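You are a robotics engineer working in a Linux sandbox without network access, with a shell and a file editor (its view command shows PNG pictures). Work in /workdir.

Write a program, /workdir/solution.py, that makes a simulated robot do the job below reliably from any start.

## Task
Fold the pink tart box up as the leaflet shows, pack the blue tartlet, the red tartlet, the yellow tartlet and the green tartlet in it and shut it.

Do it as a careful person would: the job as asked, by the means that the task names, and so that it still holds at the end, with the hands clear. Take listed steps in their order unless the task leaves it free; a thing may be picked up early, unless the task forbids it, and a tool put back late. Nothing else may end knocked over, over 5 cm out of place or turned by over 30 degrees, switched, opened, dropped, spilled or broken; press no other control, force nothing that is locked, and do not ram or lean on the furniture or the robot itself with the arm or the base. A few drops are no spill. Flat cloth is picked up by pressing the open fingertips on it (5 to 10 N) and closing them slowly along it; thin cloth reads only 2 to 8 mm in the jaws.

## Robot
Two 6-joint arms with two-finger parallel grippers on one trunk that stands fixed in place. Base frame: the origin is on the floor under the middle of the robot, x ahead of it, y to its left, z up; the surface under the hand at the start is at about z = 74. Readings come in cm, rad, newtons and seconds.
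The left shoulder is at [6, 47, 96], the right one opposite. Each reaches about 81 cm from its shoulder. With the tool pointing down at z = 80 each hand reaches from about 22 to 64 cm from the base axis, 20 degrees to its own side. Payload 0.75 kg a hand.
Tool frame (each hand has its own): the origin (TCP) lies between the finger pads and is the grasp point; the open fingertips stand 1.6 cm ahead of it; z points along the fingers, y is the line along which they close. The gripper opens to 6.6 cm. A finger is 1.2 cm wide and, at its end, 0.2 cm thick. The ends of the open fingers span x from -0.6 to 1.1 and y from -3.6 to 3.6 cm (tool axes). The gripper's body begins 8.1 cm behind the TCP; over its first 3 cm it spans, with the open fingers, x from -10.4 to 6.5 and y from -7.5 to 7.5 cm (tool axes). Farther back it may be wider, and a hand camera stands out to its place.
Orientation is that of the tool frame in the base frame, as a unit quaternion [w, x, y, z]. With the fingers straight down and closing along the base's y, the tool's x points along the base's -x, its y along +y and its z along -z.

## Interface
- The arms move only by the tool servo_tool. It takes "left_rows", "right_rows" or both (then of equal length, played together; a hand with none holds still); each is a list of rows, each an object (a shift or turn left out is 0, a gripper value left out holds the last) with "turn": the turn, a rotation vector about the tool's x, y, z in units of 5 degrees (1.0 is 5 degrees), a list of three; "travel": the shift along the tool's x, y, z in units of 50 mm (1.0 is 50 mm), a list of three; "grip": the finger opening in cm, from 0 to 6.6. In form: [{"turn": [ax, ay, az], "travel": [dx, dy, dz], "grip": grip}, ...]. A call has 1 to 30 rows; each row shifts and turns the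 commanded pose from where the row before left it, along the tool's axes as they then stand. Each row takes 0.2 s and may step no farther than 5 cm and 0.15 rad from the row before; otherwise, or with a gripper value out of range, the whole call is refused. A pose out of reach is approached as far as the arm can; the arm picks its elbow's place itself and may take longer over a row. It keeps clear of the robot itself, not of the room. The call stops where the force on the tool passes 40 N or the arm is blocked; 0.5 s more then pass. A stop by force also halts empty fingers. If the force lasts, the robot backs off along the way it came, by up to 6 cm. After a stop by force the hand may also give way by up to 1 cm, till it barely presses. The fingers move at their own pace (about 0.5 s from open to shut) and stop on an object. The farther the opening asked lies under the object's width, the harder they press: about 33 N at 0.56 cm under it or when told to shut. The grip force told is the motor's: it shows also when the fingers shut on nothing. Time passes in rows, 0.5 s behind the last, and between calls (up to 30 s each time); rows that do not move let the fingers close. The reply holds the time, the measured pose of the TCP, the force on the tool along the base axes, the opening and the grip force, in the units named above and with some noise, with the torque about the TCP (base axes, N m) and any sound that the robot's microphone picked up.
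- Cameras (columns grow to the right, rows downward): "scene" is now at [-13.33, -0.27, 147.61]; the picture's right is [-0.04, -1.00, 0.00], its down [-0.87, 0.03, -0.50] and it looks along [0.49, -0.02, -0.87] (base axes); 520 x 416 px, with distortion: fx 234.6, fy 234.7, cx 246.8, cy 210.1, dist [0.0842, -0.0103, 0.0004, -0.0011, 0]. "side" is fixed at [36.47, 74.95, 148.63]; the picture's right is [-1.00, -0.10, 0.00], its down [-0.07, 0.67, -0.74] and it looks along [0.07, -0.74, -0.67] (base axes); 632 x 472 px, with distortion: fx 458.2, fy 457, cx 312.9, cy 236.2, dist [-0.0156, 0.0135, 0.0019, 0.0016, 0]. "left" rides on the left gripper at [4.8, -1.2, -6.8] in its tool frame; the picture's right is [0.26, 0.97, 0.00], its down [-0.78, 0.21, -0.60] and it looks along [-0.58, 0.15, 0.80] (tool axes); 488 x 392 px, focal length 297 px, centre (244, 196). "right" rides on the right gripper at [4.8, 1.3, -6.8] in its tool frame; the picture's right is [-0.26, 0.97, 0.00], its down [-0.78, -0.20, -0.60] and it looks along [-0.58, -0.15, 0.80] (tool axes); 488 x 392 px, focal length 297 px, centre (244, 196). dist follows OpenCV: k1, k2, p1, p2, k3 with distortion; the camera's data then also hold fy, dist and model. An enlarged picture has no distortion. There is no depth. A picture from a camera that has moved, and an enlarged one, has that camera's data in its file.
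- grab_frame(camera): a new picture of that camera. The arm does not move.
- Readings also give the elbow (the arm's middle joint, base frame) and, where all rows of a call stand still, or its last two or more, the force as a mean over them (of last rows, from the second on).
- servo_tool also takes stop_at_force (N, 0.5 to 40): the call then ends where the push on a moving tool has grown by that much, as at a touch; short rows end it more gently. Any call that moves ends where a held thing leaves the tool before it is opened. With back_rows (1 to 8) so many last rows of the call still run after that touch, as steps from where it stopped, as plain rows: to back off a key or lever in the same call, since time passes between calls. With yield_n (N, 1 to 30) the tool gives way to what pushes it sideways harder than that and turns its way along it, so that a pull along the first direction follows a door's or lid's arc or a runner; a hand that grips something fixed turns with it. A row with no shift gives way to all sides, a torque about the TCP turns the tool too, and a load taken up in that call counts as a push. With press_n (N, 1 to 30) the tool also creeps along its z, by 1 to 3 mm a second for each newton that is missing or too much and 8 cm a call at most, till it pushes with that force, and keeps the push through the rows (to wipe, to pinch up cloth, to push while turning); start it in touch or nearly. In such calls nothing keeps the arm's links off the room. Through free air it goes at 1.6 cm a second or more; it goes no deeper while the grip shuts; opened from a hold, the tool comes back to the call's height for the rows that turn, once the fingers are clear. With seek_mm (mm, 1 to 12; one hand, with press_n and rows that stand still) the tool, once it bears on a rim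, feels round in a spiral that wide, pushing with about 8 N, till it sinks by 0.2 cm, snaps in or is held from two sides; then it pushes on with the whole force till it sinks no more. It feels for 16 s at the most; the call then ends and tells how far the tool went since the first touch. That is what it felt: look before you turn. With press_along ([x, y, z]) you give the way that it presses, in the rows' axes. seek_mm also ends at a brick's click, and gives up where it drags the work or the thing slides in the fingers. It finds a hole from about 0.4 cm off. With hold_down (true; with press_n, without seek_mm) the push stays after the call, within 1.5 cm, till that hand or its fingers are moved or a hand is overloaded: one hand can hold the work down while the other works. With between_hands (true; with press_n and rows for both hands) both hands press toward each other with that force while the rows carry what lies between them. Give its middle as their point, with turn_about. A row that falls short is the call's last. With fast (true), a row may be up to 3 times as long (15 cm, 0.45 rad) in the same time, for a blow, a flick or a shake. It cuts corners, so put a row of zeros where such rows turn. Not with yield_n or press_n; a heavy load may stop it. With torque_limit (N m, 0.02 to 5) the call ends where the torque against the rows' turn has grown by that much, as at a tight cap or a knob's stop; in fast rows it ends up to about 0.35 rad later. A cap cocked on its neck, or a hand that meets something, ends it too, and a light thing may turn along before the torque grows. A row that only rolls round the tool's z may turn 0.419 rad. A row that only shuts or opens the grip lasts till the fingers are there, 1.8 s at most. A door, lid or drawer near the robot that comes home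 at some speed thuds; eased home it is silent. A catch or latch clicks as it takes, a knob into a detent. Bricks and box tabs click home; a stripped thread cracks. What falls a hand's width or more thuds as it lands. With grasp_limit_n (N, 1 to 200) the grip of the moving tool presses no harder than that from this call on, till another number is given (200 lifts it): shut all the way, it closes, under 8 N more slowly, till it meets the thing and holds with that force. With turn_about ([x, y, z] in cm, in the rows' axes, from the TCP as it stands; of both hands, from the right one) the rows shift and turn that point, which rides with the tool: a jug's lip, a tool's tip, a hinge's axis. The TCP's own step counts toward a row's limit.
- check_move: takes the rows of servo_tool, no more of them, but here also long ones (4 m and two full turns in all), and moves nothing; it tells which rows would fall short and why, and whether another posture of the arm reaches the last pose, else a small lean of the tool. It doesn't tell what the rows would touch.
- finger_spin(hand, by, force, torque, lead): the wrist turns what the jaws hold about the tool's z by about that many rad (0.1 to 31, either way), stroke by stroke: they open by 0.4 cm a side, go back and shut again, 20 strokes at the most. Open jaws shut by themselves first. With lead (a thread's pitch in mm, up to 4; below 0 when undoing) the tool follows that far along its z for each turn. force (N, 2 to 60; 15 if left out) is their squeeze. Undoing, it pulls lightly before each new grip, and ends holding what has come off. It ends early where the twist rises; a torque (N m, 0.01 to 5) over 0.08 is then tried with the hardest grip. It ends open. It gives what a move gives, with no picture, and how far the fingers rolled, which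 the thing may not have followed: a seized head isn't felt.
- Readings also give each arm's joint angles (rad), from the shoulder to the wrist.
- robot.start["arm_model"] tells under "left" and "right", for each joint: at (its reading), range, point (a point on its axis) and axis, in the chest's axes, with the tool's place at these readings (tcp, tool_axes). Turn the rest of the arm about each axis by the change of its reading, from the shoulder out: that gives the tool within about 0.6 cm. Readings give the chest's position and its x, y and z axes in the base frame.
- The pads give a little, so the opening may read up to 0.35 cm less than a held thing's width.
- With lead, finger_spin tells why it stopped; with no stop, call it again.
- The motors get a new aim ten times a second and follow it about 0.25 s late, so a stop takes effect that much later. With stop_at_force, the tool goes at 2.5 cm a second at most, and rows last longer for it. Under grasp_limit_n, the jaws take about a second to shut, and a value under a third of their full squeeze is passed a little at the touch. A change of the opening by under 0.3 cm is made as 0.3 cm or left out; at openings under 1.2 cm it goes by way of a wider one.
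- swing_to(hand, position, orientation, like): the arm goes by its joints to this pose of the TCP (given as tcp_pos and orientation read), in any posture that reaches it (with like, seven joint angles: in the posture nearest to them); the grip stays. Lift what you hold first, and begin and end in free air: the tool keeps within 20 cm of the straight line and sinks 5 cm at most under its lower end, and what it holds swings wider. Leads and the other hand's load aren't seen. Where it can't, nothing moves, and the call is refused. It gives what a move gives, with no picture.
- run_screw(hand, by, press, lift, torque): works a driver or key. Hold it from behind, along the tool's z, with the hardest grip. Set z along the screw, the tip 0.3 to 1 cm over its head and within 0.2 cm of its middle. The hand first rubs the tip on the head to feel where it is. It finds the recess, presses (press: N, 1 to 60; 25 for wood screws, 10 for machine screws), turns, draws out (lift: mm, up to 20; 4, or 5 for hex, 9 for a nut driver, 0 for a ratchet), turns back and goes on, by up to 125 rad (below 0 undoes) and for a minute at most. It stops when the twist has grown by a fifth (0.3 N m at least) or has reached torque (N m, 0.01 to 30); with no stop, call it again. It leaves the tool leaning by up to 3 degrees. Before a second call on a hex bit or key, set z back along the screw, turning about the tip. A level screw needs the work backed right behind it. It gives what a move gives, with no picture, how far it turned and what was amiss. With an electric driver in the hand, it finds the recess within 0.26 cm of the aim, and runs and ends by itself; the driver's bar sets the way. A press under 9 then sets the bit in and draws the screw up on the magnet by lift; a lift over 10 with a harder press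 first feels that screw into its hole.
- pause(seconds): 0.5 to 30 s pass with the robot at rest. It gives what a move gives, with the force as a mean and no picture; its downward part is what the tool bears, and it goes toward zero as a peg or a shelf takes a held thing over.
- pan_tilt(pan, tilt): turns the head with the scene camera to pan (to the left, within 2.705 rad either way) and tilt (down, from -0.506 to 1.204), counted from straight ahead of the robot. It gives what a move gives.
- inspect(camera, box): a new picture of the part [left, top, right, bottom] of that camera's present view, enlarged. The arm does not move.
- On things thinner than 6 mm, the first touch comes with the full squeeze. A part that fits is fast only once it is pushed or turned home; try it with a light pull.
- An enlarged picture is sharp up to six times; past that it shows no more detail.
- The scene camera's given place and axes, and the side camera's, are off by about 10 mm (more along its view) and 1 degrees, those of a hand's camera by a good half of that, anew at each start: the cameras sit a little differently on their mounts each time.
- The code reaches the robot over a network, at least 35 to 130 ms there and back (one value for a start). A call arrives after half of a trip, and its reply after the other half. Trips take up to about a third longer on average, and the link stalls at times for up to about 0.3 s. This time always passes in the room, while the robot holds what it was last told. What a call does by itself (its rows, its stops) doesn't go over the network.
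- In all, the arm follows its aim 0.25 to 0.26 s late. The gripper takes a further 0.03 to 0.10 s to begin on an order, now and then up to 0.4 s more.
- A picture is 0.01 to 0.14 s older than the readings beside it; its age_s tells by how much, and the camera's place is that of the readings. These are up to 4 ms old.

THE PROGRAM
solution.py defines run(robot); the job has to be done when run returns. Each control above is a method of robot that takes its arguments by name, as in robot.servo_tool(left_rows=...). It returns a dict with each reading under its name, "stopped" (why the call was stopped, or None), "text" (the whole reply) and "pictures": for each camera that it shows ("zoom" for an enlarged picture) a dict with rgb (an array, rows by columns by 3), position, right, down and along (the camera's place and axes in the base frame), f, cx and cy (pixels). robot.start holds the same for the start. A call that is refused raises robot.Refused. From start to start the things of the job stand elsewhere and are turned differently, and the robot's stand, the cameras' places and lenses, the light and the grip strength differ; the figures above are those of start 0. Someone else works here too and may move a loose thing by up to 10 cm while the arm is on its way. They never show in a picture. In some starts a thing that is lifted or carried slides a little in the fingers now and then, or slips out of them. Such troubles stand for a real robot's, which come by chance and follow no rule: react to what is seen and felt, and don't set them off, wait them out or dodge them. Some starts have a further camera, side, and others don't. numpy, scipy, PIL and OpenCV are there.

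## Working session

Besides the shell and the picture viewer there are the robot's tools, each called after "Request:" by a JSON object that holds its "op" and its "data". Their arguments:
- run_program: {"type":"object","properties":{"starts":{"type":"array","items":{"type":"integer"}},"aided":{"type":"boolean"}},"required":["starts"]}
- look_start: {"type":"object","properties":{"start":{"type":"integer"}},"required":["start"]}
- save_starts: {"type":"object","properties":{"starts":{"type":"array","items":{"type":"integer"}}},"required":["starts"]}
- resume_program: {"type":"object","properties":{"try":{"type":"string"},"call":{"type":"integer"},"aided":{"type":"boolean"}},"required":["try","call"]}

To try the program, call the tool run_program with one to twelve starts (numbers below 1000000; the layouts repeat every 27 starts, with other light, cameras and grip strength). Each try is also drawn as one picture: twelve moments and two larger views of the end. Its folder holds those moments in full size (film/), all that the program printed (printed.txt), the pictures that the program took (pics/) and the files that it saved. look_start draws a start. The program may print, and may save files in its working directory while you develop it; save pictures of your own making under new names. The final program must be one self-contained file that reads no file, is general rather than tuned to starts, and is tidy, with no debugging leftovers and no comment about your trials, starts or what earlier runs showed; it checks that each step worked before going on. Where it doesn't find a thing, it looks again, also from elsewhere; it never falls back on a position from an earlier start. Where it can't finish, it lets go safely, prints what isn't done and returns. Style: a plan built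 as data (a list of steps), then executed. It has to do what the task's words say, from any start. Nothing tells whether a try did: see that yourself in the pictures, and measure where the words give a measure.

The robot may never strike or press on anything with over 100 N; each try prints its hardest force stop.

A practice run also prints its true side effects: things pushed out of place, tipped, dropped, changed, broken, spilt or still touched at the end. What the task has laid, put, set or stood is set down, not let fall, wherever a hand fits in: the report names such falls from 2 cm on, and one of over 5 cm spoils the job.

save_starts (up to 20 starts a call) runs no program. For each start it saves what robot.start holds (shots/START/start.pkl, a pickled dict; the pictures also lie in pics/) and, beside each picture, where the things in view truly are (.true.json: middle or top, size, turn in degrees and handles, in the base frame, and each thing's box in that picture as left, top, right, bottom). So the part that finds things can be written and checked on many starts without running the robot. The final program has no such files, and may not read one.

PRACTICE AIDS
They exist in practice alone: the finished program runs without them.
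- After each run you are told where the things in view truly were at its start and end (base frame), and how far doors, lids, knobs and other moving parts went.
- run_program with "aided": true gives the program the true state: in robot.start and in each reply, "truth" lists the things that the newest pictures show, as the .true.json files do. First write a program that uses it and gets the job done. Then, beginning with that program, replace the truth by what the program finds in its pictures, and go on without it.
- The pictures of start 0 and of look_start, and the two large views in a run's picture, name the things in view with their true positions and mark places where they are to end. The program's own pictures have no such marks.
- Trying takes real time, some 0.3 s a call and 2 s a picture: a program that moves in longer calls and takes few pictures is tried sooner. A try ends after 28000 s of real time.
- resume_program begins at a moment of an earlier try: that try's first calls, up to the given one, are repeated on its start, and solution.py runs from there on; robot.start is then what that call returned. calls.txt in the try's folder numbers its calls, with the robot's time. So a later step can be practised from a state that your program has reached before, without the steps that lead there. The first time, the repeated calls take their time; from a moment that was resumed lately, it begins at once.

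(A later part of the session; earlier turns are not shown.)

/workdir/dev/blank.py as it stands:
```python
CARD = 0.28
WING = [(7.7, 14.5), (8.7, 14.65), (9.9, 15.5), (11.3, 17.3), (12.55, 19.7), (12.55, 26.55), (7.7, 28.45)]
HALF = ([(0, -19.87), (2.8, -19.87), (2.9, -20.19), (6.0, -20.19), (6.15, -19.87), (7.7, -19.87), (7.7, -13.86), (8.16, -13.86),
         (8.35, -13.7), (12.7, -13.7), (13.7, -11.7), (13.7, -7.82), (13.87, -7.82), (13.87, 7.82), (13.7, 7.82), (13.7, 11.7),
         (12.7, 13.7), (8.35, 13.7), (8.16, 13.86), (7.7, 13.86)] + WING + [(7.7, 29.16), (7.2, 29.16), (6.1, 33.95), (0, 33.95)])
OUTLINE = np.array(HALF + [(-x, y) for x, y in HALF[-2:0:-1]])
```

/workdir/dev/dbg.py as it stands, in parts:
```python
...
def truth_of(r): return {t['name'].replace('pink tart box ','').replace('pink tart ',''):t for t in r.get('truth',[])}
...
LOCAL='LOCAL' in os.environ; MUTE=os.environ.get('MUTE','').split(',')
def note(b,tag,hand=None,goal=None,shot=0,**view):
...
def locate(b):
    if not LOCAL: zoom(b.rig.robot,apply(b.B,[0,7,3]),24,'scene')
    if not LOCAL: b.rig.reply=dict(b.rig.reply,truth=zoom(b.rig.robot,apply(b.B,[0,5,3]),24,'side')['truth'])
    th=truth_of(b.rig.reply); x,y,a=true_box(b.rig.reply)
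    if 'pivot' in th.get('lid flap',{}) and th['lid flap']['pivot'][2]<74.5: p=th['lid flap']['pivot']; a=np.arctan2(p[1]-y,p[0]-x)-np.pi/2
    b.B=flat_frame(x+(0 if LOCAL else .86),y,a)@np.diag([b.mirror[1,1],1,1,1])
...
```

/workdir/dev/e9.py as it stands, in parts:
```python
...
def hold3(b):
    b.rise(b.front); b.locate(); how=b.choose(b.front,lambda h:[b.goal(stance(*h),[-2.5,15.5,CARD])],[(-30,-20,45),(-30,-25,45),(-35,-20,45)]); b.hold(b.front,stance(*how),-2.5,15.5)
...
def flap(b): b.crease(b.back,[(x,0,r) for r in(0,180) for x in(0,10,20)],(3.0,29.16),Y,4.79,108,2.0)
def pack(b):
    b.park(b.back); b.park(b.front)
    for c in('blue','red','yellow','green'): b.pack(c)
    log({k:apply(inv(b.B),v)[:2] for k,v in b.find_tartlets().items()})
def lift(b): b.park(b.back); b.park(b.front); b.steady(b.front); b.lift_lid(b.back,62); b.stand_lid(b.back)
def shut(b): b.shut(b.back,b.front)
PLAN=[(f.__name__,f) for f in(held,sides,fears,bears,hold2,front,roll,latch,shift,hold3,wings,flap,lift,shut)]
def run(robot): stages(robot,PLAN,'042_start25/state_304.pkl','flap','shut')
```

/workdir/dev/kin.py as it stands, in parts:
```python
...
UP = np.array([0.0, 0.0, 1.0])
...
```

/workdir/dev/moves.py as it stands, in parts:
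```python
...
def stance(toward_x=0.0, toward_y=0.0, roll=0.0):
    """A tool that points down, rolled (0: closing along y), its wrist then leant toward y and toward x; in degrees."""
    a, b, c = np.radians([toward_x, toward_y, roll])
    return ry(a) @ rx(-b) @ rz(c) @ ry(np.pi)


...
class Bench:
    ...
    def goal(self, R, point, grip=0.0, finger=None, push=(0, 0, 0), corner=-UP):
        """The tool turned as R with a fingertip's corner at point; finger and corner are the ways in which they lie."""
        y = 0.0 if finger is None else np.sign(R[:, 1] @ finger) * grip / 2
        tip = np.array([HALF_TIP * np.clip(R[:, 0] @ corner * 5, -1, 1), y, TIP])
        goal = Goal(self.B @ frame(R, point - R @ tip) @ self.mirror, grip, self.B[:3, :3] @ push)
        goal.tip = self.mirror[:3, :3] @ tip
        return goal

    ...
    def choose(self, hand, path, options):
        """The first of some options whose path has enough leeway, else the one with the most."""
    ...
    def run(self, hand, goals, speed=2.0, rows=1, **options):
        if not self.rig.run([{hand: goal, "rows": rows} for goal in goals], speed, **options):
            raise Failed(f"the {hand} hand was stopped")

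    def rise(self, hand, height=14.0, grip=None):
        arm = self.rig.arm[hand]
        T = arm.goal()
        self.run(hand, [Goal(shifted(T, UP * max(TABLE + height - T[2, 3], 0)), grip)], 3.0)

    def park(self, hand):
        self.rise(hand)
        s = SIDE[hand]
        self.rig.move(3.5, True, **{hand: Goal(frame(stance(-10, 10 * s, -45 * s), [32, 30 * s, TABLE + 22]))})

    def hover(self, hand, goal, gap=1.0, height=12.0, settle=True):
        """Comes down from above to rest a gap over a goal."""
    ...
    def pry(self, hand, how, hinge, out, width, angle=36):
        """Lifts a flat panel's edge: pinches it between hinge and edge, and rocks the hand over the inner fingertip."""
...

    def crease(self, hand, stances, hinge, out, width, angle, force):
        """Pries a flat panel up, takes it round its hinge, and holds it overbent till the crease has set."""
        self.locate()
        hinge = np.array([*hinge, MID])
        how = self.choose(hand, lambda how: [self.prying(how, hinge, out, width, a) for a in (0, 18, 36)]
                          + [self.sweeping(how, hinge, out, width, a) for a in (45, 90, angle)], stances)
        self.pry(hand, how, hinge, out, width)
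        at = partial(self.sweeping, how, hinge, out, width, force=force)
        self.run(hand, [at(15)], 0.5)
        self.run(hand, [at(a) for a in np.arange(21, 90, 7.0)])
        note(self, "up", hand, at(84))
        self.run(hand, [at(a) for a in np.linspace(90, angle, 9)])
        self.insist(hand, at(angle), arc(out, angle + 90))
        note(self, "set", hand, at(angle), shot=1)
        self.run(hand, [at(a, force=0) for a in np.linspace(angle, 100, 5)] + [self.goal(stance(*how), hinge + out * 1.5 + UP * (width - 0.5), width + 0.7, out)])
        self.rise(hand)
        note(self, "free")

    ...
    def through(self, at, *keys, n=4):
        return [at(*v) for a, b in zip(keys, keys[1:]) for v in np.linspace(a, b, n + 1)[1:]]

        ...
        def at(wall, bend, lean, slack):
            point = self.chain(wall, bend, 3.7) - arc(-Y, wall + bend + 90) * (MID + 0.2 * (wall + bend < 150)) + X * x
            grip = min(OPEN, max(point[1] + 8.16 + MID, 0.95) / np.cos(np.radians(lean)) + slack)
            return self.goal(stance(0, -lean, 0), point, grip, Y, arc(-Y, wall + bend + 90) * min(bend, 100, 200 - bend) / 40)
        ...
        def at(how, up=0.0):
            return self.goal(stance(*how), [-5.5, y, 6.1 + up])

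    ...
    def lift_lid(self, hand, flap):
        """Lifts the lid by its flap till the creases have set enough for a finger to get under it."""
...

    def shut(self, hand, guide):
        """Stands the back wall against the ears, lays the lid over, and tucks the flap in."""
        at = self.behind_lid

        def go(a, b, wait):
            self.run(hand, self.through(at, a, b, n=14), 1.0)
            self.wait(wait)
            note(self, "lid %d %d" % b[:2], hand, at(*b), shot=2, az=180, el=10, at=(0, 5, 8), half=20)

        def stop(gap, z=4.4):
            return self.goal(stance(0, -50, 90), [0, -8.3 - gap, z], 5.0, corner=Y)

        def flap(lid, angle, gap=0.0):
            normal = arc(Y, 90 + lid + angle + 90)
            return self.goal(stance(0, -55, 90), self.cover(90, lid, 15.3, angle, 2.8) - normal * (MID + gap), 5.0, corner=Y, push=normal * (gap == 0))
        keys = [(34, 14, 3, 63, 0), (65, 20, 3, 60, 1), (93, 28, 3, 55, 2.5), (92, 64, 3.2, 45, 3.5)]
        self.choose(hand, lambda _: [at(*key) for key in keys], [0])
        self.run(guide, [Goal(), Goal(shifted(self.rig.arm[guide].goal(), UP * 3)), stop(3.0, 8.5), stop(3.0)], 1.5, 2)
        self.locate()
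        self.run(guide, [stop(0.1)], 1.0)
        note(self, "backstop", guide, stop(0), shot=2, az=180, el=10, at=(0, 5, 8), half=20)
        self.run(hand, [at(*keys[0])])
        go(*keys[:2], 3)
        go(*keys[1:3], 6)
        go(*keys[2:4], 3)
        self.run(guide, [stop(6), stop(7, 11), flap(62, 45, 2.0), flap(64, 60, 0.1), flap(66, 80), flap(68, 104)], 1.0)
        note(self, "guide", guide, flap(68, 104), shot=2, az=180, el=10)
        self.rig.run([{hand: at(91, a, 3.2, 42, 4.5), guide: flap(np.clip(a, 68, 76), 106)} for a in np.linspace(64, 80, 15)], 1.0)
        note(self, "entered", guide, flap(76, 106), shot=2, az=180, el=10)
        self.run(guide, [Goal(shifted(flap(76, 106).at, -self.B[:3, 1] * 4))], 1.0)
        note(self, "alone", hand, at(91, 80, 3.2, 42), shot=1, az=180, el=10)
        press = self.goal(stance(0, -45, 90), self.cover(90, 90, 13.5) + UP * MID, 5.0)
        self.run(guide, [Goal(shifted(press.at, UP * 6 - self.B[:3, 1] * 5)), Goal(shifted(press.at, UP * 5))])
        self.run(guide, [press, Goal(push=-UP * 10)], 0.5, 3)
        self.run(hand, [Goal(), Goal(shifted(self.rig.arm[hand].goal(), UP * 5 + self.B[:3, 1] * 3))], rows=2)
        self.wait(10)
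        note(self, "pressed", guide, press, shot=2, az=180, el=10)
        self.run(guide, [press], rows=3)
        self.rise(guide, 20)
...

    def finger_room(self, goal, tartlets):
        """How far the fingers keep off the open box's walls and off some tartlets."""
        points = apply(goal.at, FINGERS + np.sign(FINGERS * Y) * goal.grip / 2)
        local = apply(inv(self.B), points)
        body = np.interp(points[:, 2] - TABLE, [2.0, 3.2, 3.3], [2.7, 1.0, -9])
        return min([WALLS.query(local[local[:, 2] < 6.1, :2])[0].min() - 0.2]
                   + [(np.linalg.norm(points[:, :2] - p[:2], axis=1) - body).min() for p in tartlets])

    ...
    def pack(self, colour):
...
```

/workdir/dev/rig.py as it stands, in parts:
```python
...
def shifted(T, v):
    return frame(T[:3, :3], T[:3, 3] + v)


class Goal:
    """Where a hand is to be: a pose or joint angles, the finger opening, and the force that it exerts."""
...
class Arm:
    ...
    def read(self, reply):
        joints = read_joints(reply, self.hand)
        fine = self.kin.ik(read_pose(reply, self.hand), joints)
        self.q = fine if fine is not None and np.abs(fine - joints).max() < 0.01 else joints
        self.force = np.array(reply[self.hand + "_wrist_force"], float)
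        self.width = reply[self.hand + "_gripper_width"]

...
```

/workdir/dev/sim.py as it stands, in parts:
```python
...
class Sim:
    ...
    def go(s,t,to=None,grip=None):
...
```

```bash
cd /workdir && cat dev/sim.py && cat dev/last.sh dev/mk.sh dev/look.py
```

```text
"""my own MuJoCo stand-in for robot and box, built from measurements: for checking choreography offline"""
import sys,os,pickle,json,runpy,glob,numpy as np,cv2,mujoco
sys.path.insert(0,'/workdir/dev')
from kin import *
exec(open('/workdir/dev/blank.py').read())
ENV=lambda k,d:float(os.environ.get(k,d))
def rect(x0,x1,y0,y1): return [(x0,y0),(x1,y0),(x1,y1),(x0,y1)]
PAN=[('box',None,(0,0),None,rect(-8.16,8.16,-8.16,8.16),0)]
for s,n in((-1,'left'),(1,'right')):
    PAN.append((n+' side','box',(s*8.16,0),(0,-s,0),rect(s*8.16,s*13.87,-7.82,7.82),15.6))
    for e,m in((-1,'front'),(1,'back')):
        PAN.append((f'{n} {m} ear',n+' side',(s*11,e*7.82),(e,0,0),[(s*x,e*y) for x,y in((8.35,7.82),(13.7,7.82),(13.7,11.7),(12.7,13.7),(8.35,13.7))],5.4))
PAN+=[('front wall','box',(0,-8.16),(-1,0,0),rect(-8.16,8.16,-13.86,-8.16),16.3),('wall top','front wall',(0,-13.86),(-1,0,0),rect(-7.7,7.7,-14.53,-13.86),66),
      ('inner wall','wall top',(0,-14.53),(-1,0,0),rect(-7.7,7.7,-19.87,-14.53),15.4),('back wall','box',(0,8.16),(1,0,0),rect(-8.16,8.16,8.16,13.86),16.3),
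      ('lid','back wall',(0,13.86),(1,0,0),rect(-7.7,7.7,13.86,29.16),15.4),('lid flap','lid',(0,29.16),(1,0,0),[(-7.2,29.16),(7.2,29.16),(6.1,33.95),(-6.1,33.95)],14.4)]
for s,n in((-1,'left'),(1,'right')): PAN.append((n+' lid wing','lid',(s*7.7,21),(0,-s,0),[(s*x,y) for x,y in WING],14))
STIFF=np.array([43.0,200,210,78,37,10]); SLACK=np.array([.003,.017,.009,.004,.005,.003]); SAG=np.array([0,-.007,.001,0,-.003,0])
COL={'blue':(.15,.25,.6),'red':(.7,.1,.1),'yellow':(.9,.7,.15),'green':(.4,.55,.15)}
f=lambda v,k=.01:' '.join('%.6g'%(x*k) for x in np.ravel(v))
def bx(n,lo,hi,x=''): lo,hi=np.array(lo,float),np.array(hi,float); return f'<geom name="{n}" type="box" pos="{f((lo+hi)/2)}" size="{f(abs(hi-lo)/2)}" {x}/>'
def build(box,tarts):
    asset=body=act=eq=''; K=ENV('K',.011)
    for h in SIDE:
        s=-SIDE[h]; c='contype="%d" conaffinity="%d"'%((2,5) if s<0 else (4,3)); g=c+' rgba="%s 1" mass="0"'%('.17 .17 .17' if ENV('SYN',0) else '.3 .3 .42' if s<0 else '.3 .4 .3')
        J=lambda i,ax:f'<joint name="{h}{i}" axis="{ax}" damping="{STIFF[i]*.13}" armature="{STIFF[i]*.001}" frictionloss="{STIFF[i]*SLACK[i]}" solimpfriction=".9999 .9999 .001" solreffriction=".004 1"/><inertial pos="0 0 .05" mass=".3" diaginertia=".002 .002 .002"/>'
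        el=ry(Kinematics.BEND)@[0,0,Kinematics.UPPER]; fing=''
        for k,n in((1,'p'),(-1,'m')):
            v=[(a*x,k*y,z) for x,y0,y1,z in((.55,0,.2,1.6),(2.3,.52,2.7,-3.8),(2.7,.63,2.7,-5),(2.7,.85,2.7,-7.3)) for y in(y0,y1) for a in(-1,1)]
            asset+=f'<mesh name="{h}{n}" vertex="{f(v)}"/>'
            fing+=f'<body name="{h}{n}" gravcomp="1"><joint name="{h}{n}" type="slide" axis="0 {k} 0" damping="120" armature=".3" frictionloss="1"/><inertial pos="0 0 0" mass=".08" diaginertia="1e-4 1e-4 1e-4"/><geom name="{h[0].upper()}f{n}" type="mesh" mesh="{h}{n}" {g} priority="1" friction="{ENV("MUF",.9)}"/></body>'
        H=h[0].upper()
        body+=f'''<body pos="{f([6,-47*s,96])}" gravcomp="1">{J(0,f"0 0 {s}")}<body gravcomp="1">{J(1,"0 1 0")}<geom name="{H}upper" type="capsule" size=".035" fromto="0 0 0 {f(el)}" {g}/>
        <body pos="{f(el)}" gravcomp="1">{J(2,"0 1 0")}<geom name="{H}fore" type="capsule" size=".033" fromto="0 0 0 0 0 .3" {g}/><body pos="0 0 .3" gravcomp="1">{J(3,f"0 0 {s}")}<body gravcomp="1">{J(4,"0 1 0")}
        <geom name="{H}wrist" type="capsule" size=".035" fromto="0 0 0 0 0 .04" {g}/><body name="{h}" pos="0 0 {Kinematics.HAND/100}" gravcomp="1">{J(5,f"0 0 {s}")}
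        {bx(H+"rail",(-2.4,-7.6,-9.5),(2.4,7.6,-7.3),g)}{bx(H+"body",(-3.5,-3.5,-15),(3,3.5,-9.5),g)}{bx(H+"mount",(-13,-2.5,-15),(0,2.5,-10.3),g)}{bx(H+"cam",(3.5,s*1.2-1.4,-9.3),(6.5,s*1.2+1.4,-6.8),g+' group="4"')}
        {fing}</body></body></body></body></body></body>'''
        for i in range(6): act+=f'<position joint="{h}{i}" kp="{STIFF[i]}"/>'
        for n in'pm': act+=f'<position joint="{h}{n}" kp="9000" forcerange="-33 33"/>'
        eq+=f'<joint joint1="{h}p" joint2="{h}m" solref=".003 1" solimp=".999 .999 .001"/>'
    def panel(p,at):
        nonlocal asset
        n,_,o,ax,poly,L=p; P=np.array(poly)-o; x=f'rgba=".82 .52 .5 1" density="160" friction="{ENV("MUC",.45)}"'
        if len(P)==4 and n!='lid flap': geom=bx(n,[*P.min(0),-CARD/2],[*P.max(0),CARD/2],x)
        else: asset+=f'<mesh name="{n}" vertex="{f([(a,b,z) for a,b in P for z in(-CARD/2,CARD/2)])}"/>'; geom=f'<geom name="{n}" type="mesh" mesh="{n}" {x}/>'
        kids=''.join(panel(q,o) for q in PAN if q[1]==n)
        if ax is None: return f'<body name="box" pos="{f([box[0],box[1],74+CARD/2])}" euler="0 0 {box[2]}"><freejoint name="box"/><inertial pos="0 0 .01" mass="{ENV("LOAD",.012)}" diaginertia="1e-4 1e-4 2e-4"/>{geom}{kids}</body>'
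        return f'<body name="{n}" pos="{f([o[0]-at[0],o[1]-at[1],0])}"><joint name="{n}" axis="{f(ax,1)}" stiffness="{K*L}" damping="{K*L*.04}" armature="2e-5"/>{geom}{kids}</body>'
    body+=panel(PAN[0],(0,0))
    for n,p in tarts.items(): body+=f'<body name="{n}" pos="{f([p[0],p[1],75.45])}"><freejoint name="{n}"/><geom name="{n}" type="cylinder" size=".027 .0145" mass=".025" condim="4" priority="2" friction=".8 .005" rgba="{f(COL[n.split()[0]],1)} 1"/></body>'
    ex=''.join(f'<exclude body1="{a} {e} ear" body2="{b}"/>' for a in('left','right') for e in('front','back') for b in ['box']+([e+' wall'] if ENV('NOEW',0) else []))
    return f'''<mujoco><compiler angle="radian"/><option timestep=".001" integrator="implicitfast" cone="elliptic" impratio="10"><flag multiccd="enable"/></option>
    <default><geom solref=".003 1" solimp=".99 .999 .0005" friction=".45"/></default><asset>{asset}</asset><worldbody><geom name="table" type="plane" pos="0 0 .74" size="2 2 .1" rgba=".56 .5 .43 1" friction="{ENV("MUT",.45)}"/>
    {bx("platform",(0,-60,60),(19.3,60,82),'contype="0" conaffinity="0" group="5"')}{body}</worldbody><actuator>{act}</actuator><equality>{eq}</equality><contact>{ex}</contact></mujoco>'''
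class Refused(Exception): pass
class Sim:
    Refused=Refused; local=True
    def __init__(s,n,seed=0):
        s.rng=np.random.default_rng(seed+n*1000); st=pickle.load(open(f'/workdir/shots/{n}/start.pkl','rb')); th={}
        for p in glob.glob(f'/workdir/shots/{n}/pics/*.true.json'):
            for t in json.load(open(p))['things']: th[t['name']]=t
        b=th['pink tart box']; box=[*b['centre'][:2],np.radians(b['yaw'])]
        if 'BOX' in os.environ: box=eval(os.environ['BOX'])
        s.tarts={k:t['centre'] for k,t in th.items() if k.endswith('tartlet') and 'centre' in t and 'goal' not in k}
        s.m=m=mujoco.MjModel.from_xml_string(build(box,s.tarts)); s.d=d=mujoco.MjData(m); s.K={h:Kinematics(h) for h in SIDE}
        s.ix={h:np.array([m.joint(f'{h}{i}').qposadr[0] for i in(0,1,2,3,4,5,'p','m')]) for h in SIDE}; s.u={'left':slice(0,8),'right':slice(8,16)}
        s.hinge=np.array([m.joint(p[0]).qposadr[0] for p in PAN[1:]]); s.names=[p[0] for p in PAN[1:]]
        s.off={h:s.rng.normal(size=6)*ENV('ERR',0)*np.array([.002,.0015,.0015,.004,.004,.008]) for h in SIDE}
        s.cmd={h:read_pose(st,h) for h in SIDE}; s.aim={h:s.K[h].ik(s.cmd[h],read_joints(st,h)) for h in SIDE}; s.g={h:6.6 for h in SIDE}
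        for h in SIDE: d.qpos[s.ix[h]]=np.r_[s.aim[h]+s.off[h],.033,.033]
        s.cam={h:inv(s.cmd[h])@frame(np.c_[tuple(st['pictures'][h][k] for k in('right','down','along'))],st['pictures'][h]['position']) for h in SIDE}
        s.st=st; s.n=s.pics=0; s.locked=False; s.seen={}; s.near={}; s.heard=''; s.frames=[]; s.limit={h:33 for h in SIDE}
        s.gn=[m.geom(i).name for i in range(m.ngeom)]; s.hg={h:[i for i,x in enumerate(s.gn) if x[0]==h[0].upper()] for h in SIDE}
        s.go(.1); s.start=dict(st,**s.reply()); s.start['pictures']=st['pictures']
        if ENV('SYN',0): s.start['pictures']={c:s.grab_frame(c)['pictures'][c] for c in('scene','left','right')}
    def go(s,t,to=None,grip=None):
        m,d=s.m,s.d; n=max(1,round(t/.02)); a0,g0=dict(s.aim),dict(s.g); F=np.zeros(6)
        for i in range(1,n+1):
            for h in SIDE:
                if to and h in to: s.aim[h]=a0[h]+(to[h]-a0[h])*i/n; s.g[h]=g0[h]+(grip[h]-g0[h])*i/n
                d.ctrl[s.u[h]]=np.r_[s.aim[h]+s.off[h]-SAG,s.g[h]/200,s.g[h]/200]; m.actuator_forcerange[s.u[h]][6:]=(-s.limit[h],33)
            mujoco.mj_step(m,d,20)
            a=d.qpos[s.hinge]; r=m.qpos_spring[s.hinge]
            if not s.locked: pass
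            m.qpos_spring[s.hinge]=r+np.maximum(.66*(a-.21)-r,0)*.02/3
            A=dict(zip(s.names,np.degrees(a)))
            if not s.locked and A['front wall']>80 and A['front wall']+A['wall top']+A['inner wall']>264:
                s.locked=True; s.heard='a click'
                for k in('front wall','wall top','inner wall'): j=m.joint(k); j.stiffness[0]=8; m.dof_damping[j.dofadr[0]]=.05; m.qpos_spring[j.qposadr[0]]=np.pi/2
            if i%5==0:
                now={}; tot={h:np.zeros(3) for h in SIDE}
                for k in range(d.ncon):
                    c=d.contact[k]; a,b=sorted((s.gn[c.geom1],s.gn[c.geom2]))
                    if a[0] in'LR' or 'table' not in(a,b):
                        mujoco.mj_contactForce(m,d,k,F); now[a,b]=now.get((a,b),0)+F[0]
                        for h in SIDE: tot[h]+=c.frame.reshape(3,3).T@F[:3]*((c.geom2 in s.hg[h])-(c.geom1 in s.hg[h]))
                for k,v in now.items(): s.seen[k]=max(s.seen.get(k,0),v)
                s.force=tot
                if max(np.linalg.norm(v) for v in tot.values())>35: return True
        for a in s.hg['left']+s.hg['right']:
            for b in (s.hg['right'] if a in s.hg['left'] else [])+([1,0] if s.gn[a][1:] not in('upper','fore') else []):
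                if b==0 and s.gn[a][1]=='f': continue
                x=mujoco.mj_geomDistance(m,d,a,b,.02,None)*100
                if x<(1.5 if b>1 else .5): k=s.gn[a],s.gn[b]; s.near[k]=min(s.near.get(k,9),x)
    def contacts(s):
        ab=lambda n:''.join(w[0] for w in n.split()) if ' ' in n and 'tartlet' not in n else n.split()[0]
        t=' '.join('%s-%s:%.0f'%(ab(a),ab(b),v) for (a,b),v in s.seen.items() if v>.5)+''.join(' !%s~%s:%.1f'%(a,b,v) for (a,b),v in s.near.items()); s.seen={}; s.near={}; return t
    def truth(s):
        d=s.d; out=[]
        for n in['box']+list(s.tarts):
            b=d.body(n); R=b.xmat.reshape(3,3); out.append(dict(name='pink tart box' if n=='box' else n,centre=(b.xpos*100).round(1).tolist(),yaw=round(float(np.degrees(np.arctan2(R[1,0],R[0,0]))),1),tilt=round(float(np.degrees(np.arccos(min(1,R[2,2])))))))
        return out+[dict(name='pink tart box '+n,now=float(np.degrees(a))) for n,a in zip(s.names,d.qpos[s.hinge])]
    def q(s,h): return s.d.qpos[s.ix[h][:6]]-s.off[h]
    def reply(s,stopped=None,text=''):
        r=dict(pictures={},time_s=s.d.time,text=text+('\nheard: '+s.heard if s.heard else ''),stopped=stopped,truth=s.truth()); s.heard=''
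        for h in SIDE:
            T=s.K[h].fk(s.q(h)); x,y,z,w=Rotation.from_matrix(T[:3,:3]).as_quat()
            r.update({h+'_tcp_pos':T[:3,3].tolist(),h+'_orientation':[w,x,y,z],h+'_joint angles':np.insert(s.q(h),2,0).tolist(),h+'_gripper_width':round(s.d.qpos[s.ix[h][6:]].sum()*100,2),
                      h+'_gripper_force':round(max(0,-s.d.actuator_force[s.u[h]][6:].mean()),1),h+'_wrist_force':s.force[h].tolist()})
        return r
    def servo_tool(s,grasp_limit_n=None,**kw):
        s.n+=1; rows={h:kw[h+'_rows'] for h in SIDE if kw.get(h+'_rows')}; L={len(r) for r in rows.values()}; assert len(L)==1 and max(L)<=30
        if grasp_limit_n:
            for h in rows: s.limit[h]=min(33,grasp_limit_n)
        for i in range(max(L)):
            to,grip={},{}
            for h,r in rows.items():
                t=np.array(r[i].get('travel',[0,0,0]))*5; a=np.radians(np.array(r[i].get('turn',[0,0,0]))*5)
                if np.linalg.norm(t)>5 or np.linalg.norm(a)>.15: raise Refused(f'row too long {t} {a}')
                s.cmd[h]=s.cmd[h]@frame(rot(a),t); to[h]=s.K[h].ik(s.cmd[h],s.aim[h]); grip[h]=r[i].get('grip',s.g[h])
            why='out of reach' if any(v is None for v in to.values()) else 'force' if s.go(.2,to,grip) else None
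            if why:
                for h in SIDE: s.aim[h]=s.q(h); s.cmd[h]=s.K[h].fk(s.aim[h])
                s.go(.6); return s.reply(why,'STOP '+why)
        s.go(.6); return s.reply()
    def pause(s,seconds): s.n+=1; s.go(seconds); return s.reply()
    def render(s,C,fo,cx,cy,W,H):
        from scipy.spatial import ConvexHull
        m,d=s.m,s.d
        if not hasattr(s,'hull'):
            s.hull={}; c=np.array([[a,b,e] for a in(-1,1) for b in(-1,1) for e in(-1,1)]); t=np.arange(16)*np.pi/8
            for i in range(2,m.ngeom):
                z=m.geom_size[i]; k=m.geom_type[i]; j=m.geom_dataid[i]
                v=c*z if k==6 else m.mesh_vert[m.mesh_vertadr[j]:][:m.mesh_vertnum[j]] if k==7 else np.array([[z[0]*np.cos(a),z[0]*np.sin(a),e*z[1]] for a in t for e in(-1,1)])
                s.hull[i]=(v*100,np.unique(ConvexHull(v*100.).equations.round(4),axis=0))
        v,u=np.mgrid[:H,:W]; D=np.stack([(u-cx)/fo,(v-cy)/fo,u*0+1.],-1).astype('f4'); dz=D@C[2,:3]
        dep=np.where(dz<0,(74-C[2,3])/np.minimum(dz,-1e-6),1e9); gid=np.where(dz<0,0,-1); sh=np.ones((H,W)); light=C[:3,:3].T@unit([.35,.25,.9])
        for i,(V,E) in s.hull.items():
            T=inv(C)@frame(d.geom_xmat[i].reshape(3,3),d.geom_xpos[i]*100); P=apply(T,V)
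            if P[:,2].max()<.1 or (m.geom_group[i]==4 and P[:,2].min()<1): continue
            uv=P[:,:2]/np.maximum(P[:,2:],.1)*fo+[cx,cy]; a=np.clip(uv.min(0),0,[W,H]).astype(int); b=np.clip(uv.max(0)+2,0,[W,H]).astype(int); w=np.s_[a[1]:b[1],a[0]:b[0]]
            if (b<=a).any(): continue
            N=E[:,:3]@T[:3,:3].T; den=D[w]@N.T; t=(N@T[:3,3]-E[:,3])/np.where(abs(den)<1e-9,1e-9,den); tin=np.where(den<0,t,-1e9); t0=tin.max(-1)
            hit=(t0<np.where(den>=0,t,1e9).min(-1))&(t0>0)&(t0<dep[w]); dep[w][hit]=t0[hit]; gid[w][hit]=i; sh[w][hit]=(.55+.45*abs(N@light))[tin.argmax(-1)[hit]]
        img=m.geom_rgba[gid,:3]*sh[...,None]*255; img[gid<0]=150
        return img.astype('u1'),gid
    def shot(s,tag='',at=(0,0,3),az=200,el=30,half=17):
        b=s.d.body('box'); P=b.xpos*100+b.xmat.reshape(3,3)@at; az,el=np.radians([az,el]); z=-np.array([np.cos(az)*np.cos(el),np.sin(az)*np.cos(el),np.sin(el)]); x=unit(np.cross(z,UP))
        img,g=s.render(frame(np.c_[x,np.cross(z,x),z],P-z*90),190*90/half,190,150,380,300); img[(g!=np.roll(g,1,0))|(g!=np.roll(g,1,1))]//=2
        s.frames.append(cv2.putText(img,tag,(4,14),0,.5,(255,255,0),1))
    def view(s,camera):
        p=dict(s.st['pictures'][camera]); p.pop('dist',None)
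        if camera in SIDE:
            C=s.K[camera].fk(s.q(camera))@s.cam[camera]; p.update(position=C[:3,3],right=C[:3,0],down=C[:3,1],along=C[:3,2]); C=s.K[camera].fk(s.q(camera)+s.off[camera])@s.cam[camera]
        else: C=frame(np.c_[p['right'],p['down'],p['along']],p['position'])
        return p,C
    def grab_frame(s,camera):
        s.n+=1; s.pics+=1; p,C=s.view(camera); H,W=p['rgb'].shape[:2]; s.go(.1)
        if ENV('SYN',0): p['rgb']=s.render(C,p['f'],p['cx'],p['cy'],W,H)[0]
        return {'pictures':{camera:p},'truth':s.truth(),'text':''}
    def inspect(s,camera,box):
        s.n+=1; s.pics+=1; p,C=s.view(camera); H,W=p['rgb'].shape[:2]; k=min(W/(box[2]-box[0]),H/(box[3]-box[1])); s.go(.1)
        p.update(f=p['f']*k,cx=(p['cx']-box[0])*k,cy=(p['cy']-box[1])*k)
        if ENV('SYN',0): p['rgb']=s.render(C,p['f'],p['cx'],p['cy'],W,H)[0]
        return {'pictures':{'zoom':p},'truth':s.truth(),'text':''}
    def dump(s): return [x.copy() for x in(s.d.qpos,s.d.qvel,s.m.qpos_spring,s.m.jnt_stiffness,s.m.dof_damping)],s.cmd,s.aim,s.g,s.locked,s.limit,s.d.time
    def load(s,x):
        (s.d.qpos[:],s.d.qvel[:],s.m.qpos_spring[:],k,c),s.cmd,s.aim,s.g,s.locked,s.limit,s.d.time=x
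        if s.locked: s.m.jnt_stiffness[k>5]=k[k>5]; s.m.dof_damping[:]=np.maximum(c,s.m.dof_damping)
    def sheet(s,cols=4):
        if s.frames:
            F=s.frames[-12:]; cols=min(cols,len(F)); F+=[F[0]*0]*(-len(F)%cols); cv2.imwrite('/workdir/pics/t.png',np.vstack([np.hstack(F[i:i+cols]) for i in range(0,len(F),cols)])[...,::-1])
if __name__=='__main__':
    import time; n=int(sys.argv[1]); seed=int(sys.argv[2]) if sys.argv[2:] else 0
    w=f'/tmp/sim{n}_{seed}'; os.makedirs(w,exist_ok=True); os.chdir(w); open('log.txt','w'); t=time.time(); r=Sim(n,seed); os.environ['LOCAL']='1'
    try: runpy.run_path('/workdir/solution.py')['run'](r)
    finally: r.sheet(); print(open('log.txt').read(),end=''); print('== sim',n,'time',round(r.d.time),'calls',r.n,'pics',r.pics,'real',round(time.time()-t))
#!/bin/bash
cd /workdir; d=$(ls -dt runs/* | head -1); echo $d; cat $d/log.txt
#!/bin/bash
cd /workdir; for f in "$@"; do if [ $f = dbg ]; then cat dev/ids.py; fi; cat dev/$f.py; echo; echo; done > solution.py
python3 -m py_compile solution.py
"""helpers for offline picture work"""
import json,glob,pickle,sys,os,numpy as np,cv2
np.set_printoptions(precision=2,suppress=True,linewidth=200)
def load(*names):
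    g={}
    for n in names: exec(open(f'/workdir/dev/{n}.py').read(),g)
    return g
def pic(path):
    p=json.load(open(path.replace('.png','.json'))); p['rgb']=cv2.imread(path)[...,::-1].copy(); return p
def start(n):
    st=pickle.load(open(f'/workdir/shots/{n}/start.pkl','rb')); th={}
    for p in glob.glob(f'/workdir/shots/{n}/pics/*.true.json'):
        for t in json.load(open(p))['things']: th[t['name']]=t
    return st,th
STARTS=sorted(int(s.split('/')[-1]) for s in glob.glob('/workdir/shots/*'))
def sheet(ims,cols,out='/workdir/pics/t.png'):
    ims=list(ims); ims+=[ims[0]*0]*(-len(ims)%cols); cv2.imwrite(out,np.vstack([np.hstack(ims[i:i+cols]) for i in range(0,len(ims),cols)])[...,::-1])
```

View /workdir/start0/pics/000_scene.png

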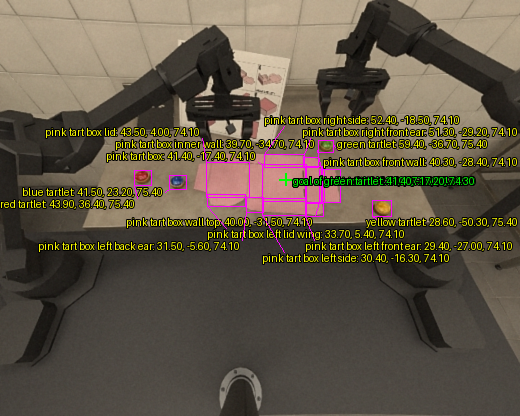

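```bash
cd /workdir && python3 - <<'E'
s=open('dev/moves.py').read()
a=s.index("        keys = [(34, 14, 3, 63, 0)"); b=s.index("        self.run(guide, [Goal(shifted(flap(76, 106).at")
s=s[:a]+'''        keys = [(34, 14, 3, 63, 0), (65, 20, 3, 60, 1), (93, 28, 3, 55, 2.5), (92, 52, 3.4, 48, 2.0), (91, 57, 7, 45, 0.8)]
        self.choose(hand, lambda _: [at(*key) for key in keys], [0])
        self.run(guide, [Goal(), Goal(shifted(self.rig.arm[guide].goal(), UP * 3)), stop(3.0, 8.5), stop(3.0)], 1.5, 2)
        self.locate()
        self.run(guide, [stop(0.1)], 1.0)
        note(self, "backstop", guide, stop(0), shot=2, az=180, el=10, at=(0, 5, 8), half=20)
        self.run(hand, [at(*keys[0])])
        go(*keys[:2], 3)
        go(*keys[1:3], 6)
        go(*keys[2:4], 3)
        go(*keys[3:5], 1)
        self.run(guide, [stop(6), stop(7, 11), flap(57, FL - 15, 2.0), flap(57, FL, 0.1), flap(58, (FL + 106) / 2), flap(60, 106)], 1.0)
        note(self, "guide", guide, flap(60, 106), shot=2, az=180, el=10)
        self.rig.run([{hand: at(91, a, 7, 42, 1.5), guide: flap(np.clip(a, 60, 76), 106)} for a in np.linspace(57, 78, 15)], 1.0)
        note(self, "entered", guide, flap(76, 106), shot=2, az=180, el=10)
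'''+s[b:]
s=s.replace('at(91, 80, 3.2, 42), shot=1','at(91, 78, 7, 42), shot=1').replace("def shut(self, hand, guide):","def shut(self, hand, guide, FL=60):")
open('dev/moves.py','w').write(s)
E
dev/mk.sh kin blank rig calib tart moves dbg e9 && LOAD=.1 BOX="(39.5,-4,0)" K=0.011 FROM=shut python3 dev/sim.py 25
```

```text
#230 choose 0 [ 2.1  2.6  6.5  2.6  6.1  1.2 24.1]  |  | 
#232 backstop at 0.0,-8.4,4.41 e 0.0,-0.1,0.0 g5.00/0 P0 F0,0,0 | wt=90 box=39.8,-2.9,-0 | Rfp-wt:5 Rfm-wt:2
#235 lid 65 20 at -0.1,10.9,8.22 e -0.1,-0.0,-0.1 g0.00/0 P1 F0,1,-0 | bw=60 lfe=91 lid=34 rfe=91 box=39.8,-3.0,-0 | Lfp-lid:1
#237 lid 93 28 at -0.0,6.4,8.30 e -0.0,-0.0,-0.2 g0.00/0 P2 F0,1,1 | bw=89 llw=95 lid=38 box=39.8,-3.1,-0 | Lfp-lid:2 Rfp-fw:2 Lfm-lid:1 llw-ls:1 rlw-rs:1
#239 lid 92 52 at 0.1,5.4,7.82 e 0.1,0.1,-0.1 g-0.00/0 P2 F0,1,2 | bw=91 llw=94 ls=92 lid=52 rs=92 box=39.9,-3.2,-1 | Lfp-lid:2 Lfm-lid:2 Rfp-fw:4 llw-ls:1 rlw-rs:2 bw-lbe:1 bw-rbe:1 Rfm-fw:1 fw-lfe:1 fw-rfe:1
#241 lid 91 57 at 0.3,2.5,9.58 e 0.3,0.3,-0.1 g-0.00/0 P1 F0,1,1 | fw=91 lid=55 box=40.1,-3.3,-1 | Lfm-lid:3 Rfp-fw:2 Rfm-fw:2 bw-lbe:2 rlw-rs:1 bw-rbe:2 llw-ls:1
#242 guide at 0.2,-6.1,10.82 e 0.2,-0.2,0.0 g5.00/0 P1 F-1,-2,1 | bw=86 fw=90 lbe=89 lfe=90 lid=66 lf=83 rbe=90 rfe=90 box=40.2,-2.4,-0 | Lfm-lid:1 Rfm-fw:1 llw-ls:1 rlw-rs:1 Lfp-lid:1 Rfm-lf:2 lbe-llw:1 rbe-rlw:2 Rfp-lf:2
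#243 entered at 0.3,-7.1,6.67 e 0.3,-0.4,-0.1 g5.00/0 P1 F-0,-3,0 | bw=88 lbe=90 lfe=91 lid=82 lf=67 rbe=91 rfe=91 box=40.3,-2.0,-1 | Lfp-lid:2 Lfm-lid:5 Rfp-lf:2 Rfm-lf:2 lbe-llw:1 rlw-rs:1 rbe-rlw:2 fw-lf:2
#244 alone at 0.2,1.3,7.34 e 0.2,0.0,0.0 g-0.00/0 P2 F0,-0,1 | lfe=90 lid=83 lf=61 rfe=90 | Lfm-lid:2 Rfm-lf:1
#248 pressed at 0.1,-5.2,6.51 e 0.1,0.1,0.5 g5.00/0 P10 F-0,-1,13 | fw=91 lfe=91 lid=90 lf=12 rfe=91 box=40.4,-1.8,-1 | Lfm-lid:1 iw-lfe:1 iw-rfe:1 Rfp-lid:10 rbe-rlw:2 Rfm-lid:7 fw-lf:1 lbe-llw:2 lf-wt:12
#250 released  | bw=82 fw=90 lbe=89 lfe=90 llw=95 lid=51 lf=61 rbe=90 rfe=90 rs=93 | Rfp-lid:7 Rfm-lid:12 llw-ls:1 fw-lfe:2 rlw-rs:1 fw-rfe:2 lf-wt:11 lbe-llw:2 rbe-rlw:2 Rfm-lf:1
#255 == shut  | bw=51 llw=94 ls=93 lid=53 rbe=91 box=40.4,-1.8,-0 | lbe-llw:2 rbe-rlw:2
== sim 25 time 629 calls 25 pics 0 real 15
```

View /workdir/pics/t.png

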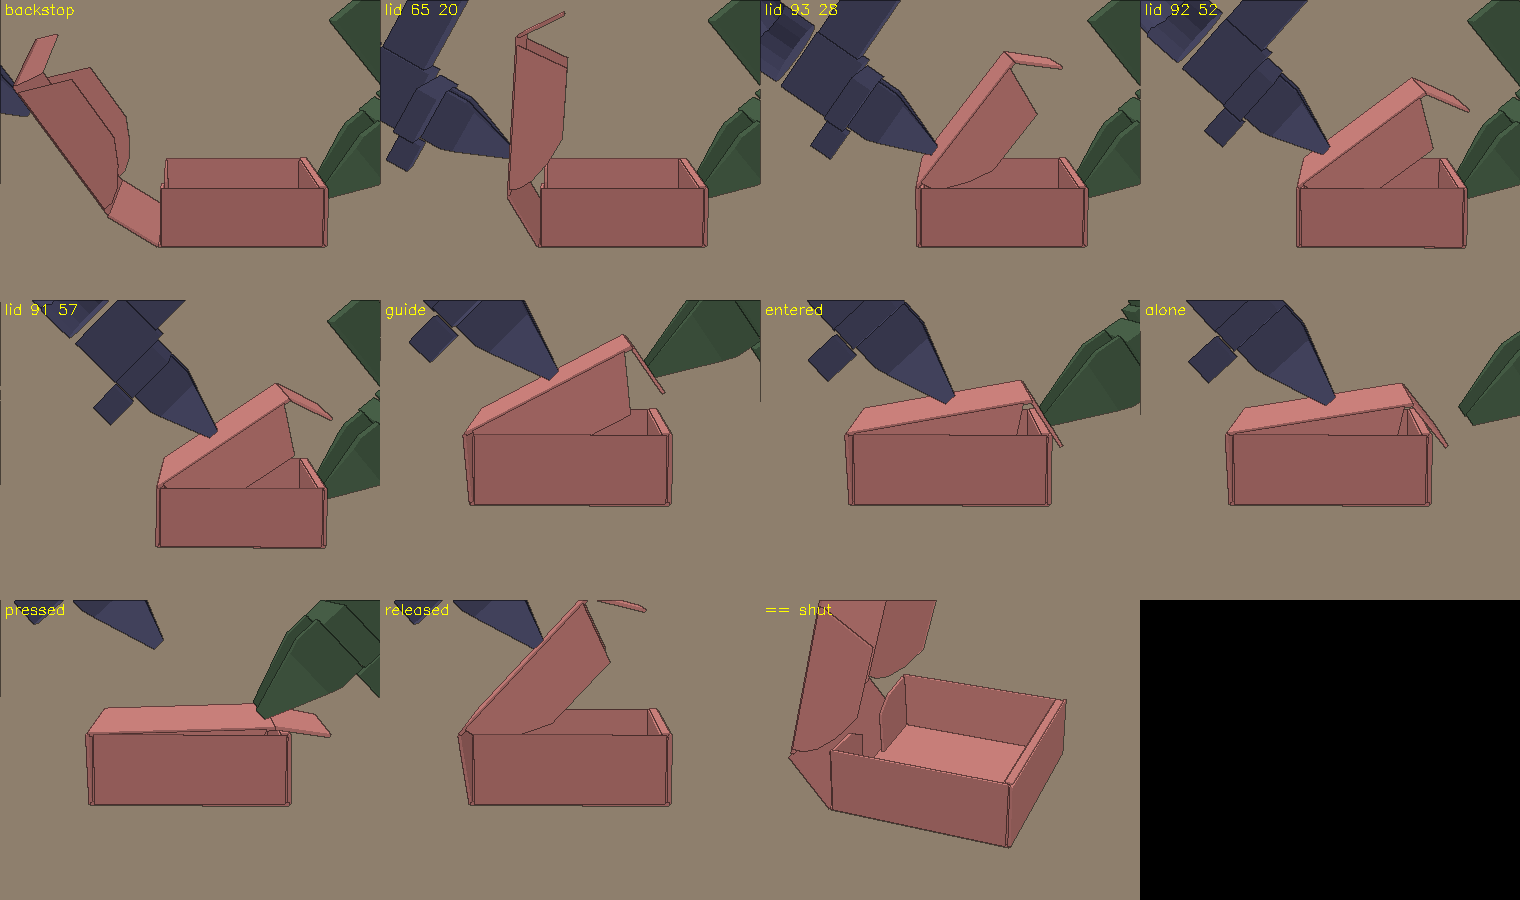

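```bash
cd /workdir && python3 - <<'E'
s=open('dev/moves.py').read()
a=s.index("    def shut(self, hand, guide, FL=60):"); b=s.index("    def finger_room(")
open('dev/old_shut.txt','w').write(s[a:b])
s=s[:a]+'''    def shut(self, hand, guide):
        """Stands the back wall against the ears, lays the lid over, and presses it home."""
        at = self.behind_lid

        def go(a, b, wait):
            self.run(hand, self.through(at, a, b, n=14), 1.0)
            self.wait(wait)
            note(self, "lid %d %d" % b[:2], hand, at(*b), shot=2, az=180, el=10, at=(0, 5, 8), half=20)

        def stop(gap, z=4.4):
            return self.goal(stance(0, -50, 90), [0, -8.3 - gap, z], 5.0, corner=Y)
        keys = [(34, 14, 3, 63, 0), (65, 20, 3, 60, 1), (93, 28, 3, 55, 2.5), (92, 52, 3.4, 48, 2.0), (91, 66, 8, 40, 1.0), (90, 80, 11, 30, 1.5),
                (90, 90, 13, 20, 5)]
        self.choose(hand, lambda _: [at(*key) for key in keys], [0])
        self.run(guide, [Goal(), Goal(shifted(self.rig.arm[guide].goal(), UP * 3)), stop(3.0, 8.5), stop(3.0)], 1.5, 2)
        self.locate()
        self.run(guide, [stop(0.1)], 1.0)
        note(self, "backstop", guide, stop(0), shot=2, az=180, el=10, at=(0, 5, 8), half=20)
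        self.run(hand, [at(*keys[0])])
        for a, b, wait in zip(keys, keys[1:], (3, 6, 2, 1, 1, 8)):
            go(a, b, wait)
        self.run(guide, [stop(4)])
        self.run(hand, [at(90, 90, 13, 20)], rows=3)
        self.rise(hand, 20)
        note(self, "released", shot=2, az=180, el=10)
        self.wait(8)
        self.park(guide)
        self.park(hand)

'''+s[b:]
s=s.replace('''    def crease(self, hand, stances, hinge, out, width, angle, force):''','''    def crease(self, hand, stances, hinge, out, width, angle, force, now=0):''')
s=s.replace('''        self.pry(hand, how, hinge, out, width)
        at = partial(self.sweeping, how, hinge, out, width, force=force)
        self.run(hand, [at(15)], 0.5)
        self.run(hand, [at(a) for a in np.arange(21, 90, 7.0)])
''','''        at = partial(self.sweeping, how, hinge, out, width, force=force)
        if now < 45:
            self.pry(hand, how, hinge, out, width)
            self.run(hand, [at(15)], 0.5)
        else:
            self.hover(hand, at(now - 30), 0.0, settle=False)
        self.run(hand, [at(a) for a in np.arange(max(21, now - 25), 90, 7.0)])
''')
open('dev/moves.py','w').write(s)
s=open('dev/e9.py').read()
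s=s.replace("def pack(b):","def reflap(b): b.park(b.back); hold3(b); b.crease(b.back,[(x,0,r) for r in(0,180) for x in(0,10,20)],(3.0,29.16),Y,4.79,172,3.0,now=60 if LOCAL else 88)\ndef pack(b):")
s=s.replace("b.lift_lid(b.back,62)","b.lift_lid(b.back,truth_of(b.rig.reply)['lid flap']['now'] if LOCAL else 102)").replace("flap,lift,shut)","flap,reflap,lift,shut)").replace("'042_start25/state_304.pkl','flap','shut'","'044_start25/state_473.pkl','reflap','shut'")
open('dev/e9.py','w').write(s)
E
dev/mk.sh kin blank rig calib tart moves dbg e9 && MUTE=choose,insist LOAD=.1 BOX="(39.5,-4,0)" K=0.011 FROM=reflap python3 dev/sim.py 25
```

```text
#218 up at 2.9,29.4,3.53 e -0.1,-0.4,0.1 g5.51/1 P3 F-0,2,-1 | lid=1 lf=86 box=39.9,-2.6,-0 | Rfp-lid:18 Lfp-lf:2
#224 set at 2.9,25.9,0.74 e -0.1,0.2,-0.0 g5.51/1 P6 F-0,1,6 | lfe=91 lid=0 lf=172 rfe=91 | Lfp-lf:8 Rfp-lid:18
#226 free  | lfe=90 lf=102 rfe=90 | Lfp-lf:6 Rfp-lid:14
#226 == reflap  |  | 
#233 steady at 0.0,-6.3,5.61 e 0.0,0.0,0.1 g5.00/0 P14 F0,0,15 | fw=91 wt=91 box=39.9,-2.9,0 | Rfp-lid:14 Rfp-wt:7 Rfm-wt:7
FAILED lift the left hand has no room
#233 lift  |  | 
== sim 25 time 524 calls 24 pics 0 real 5
```

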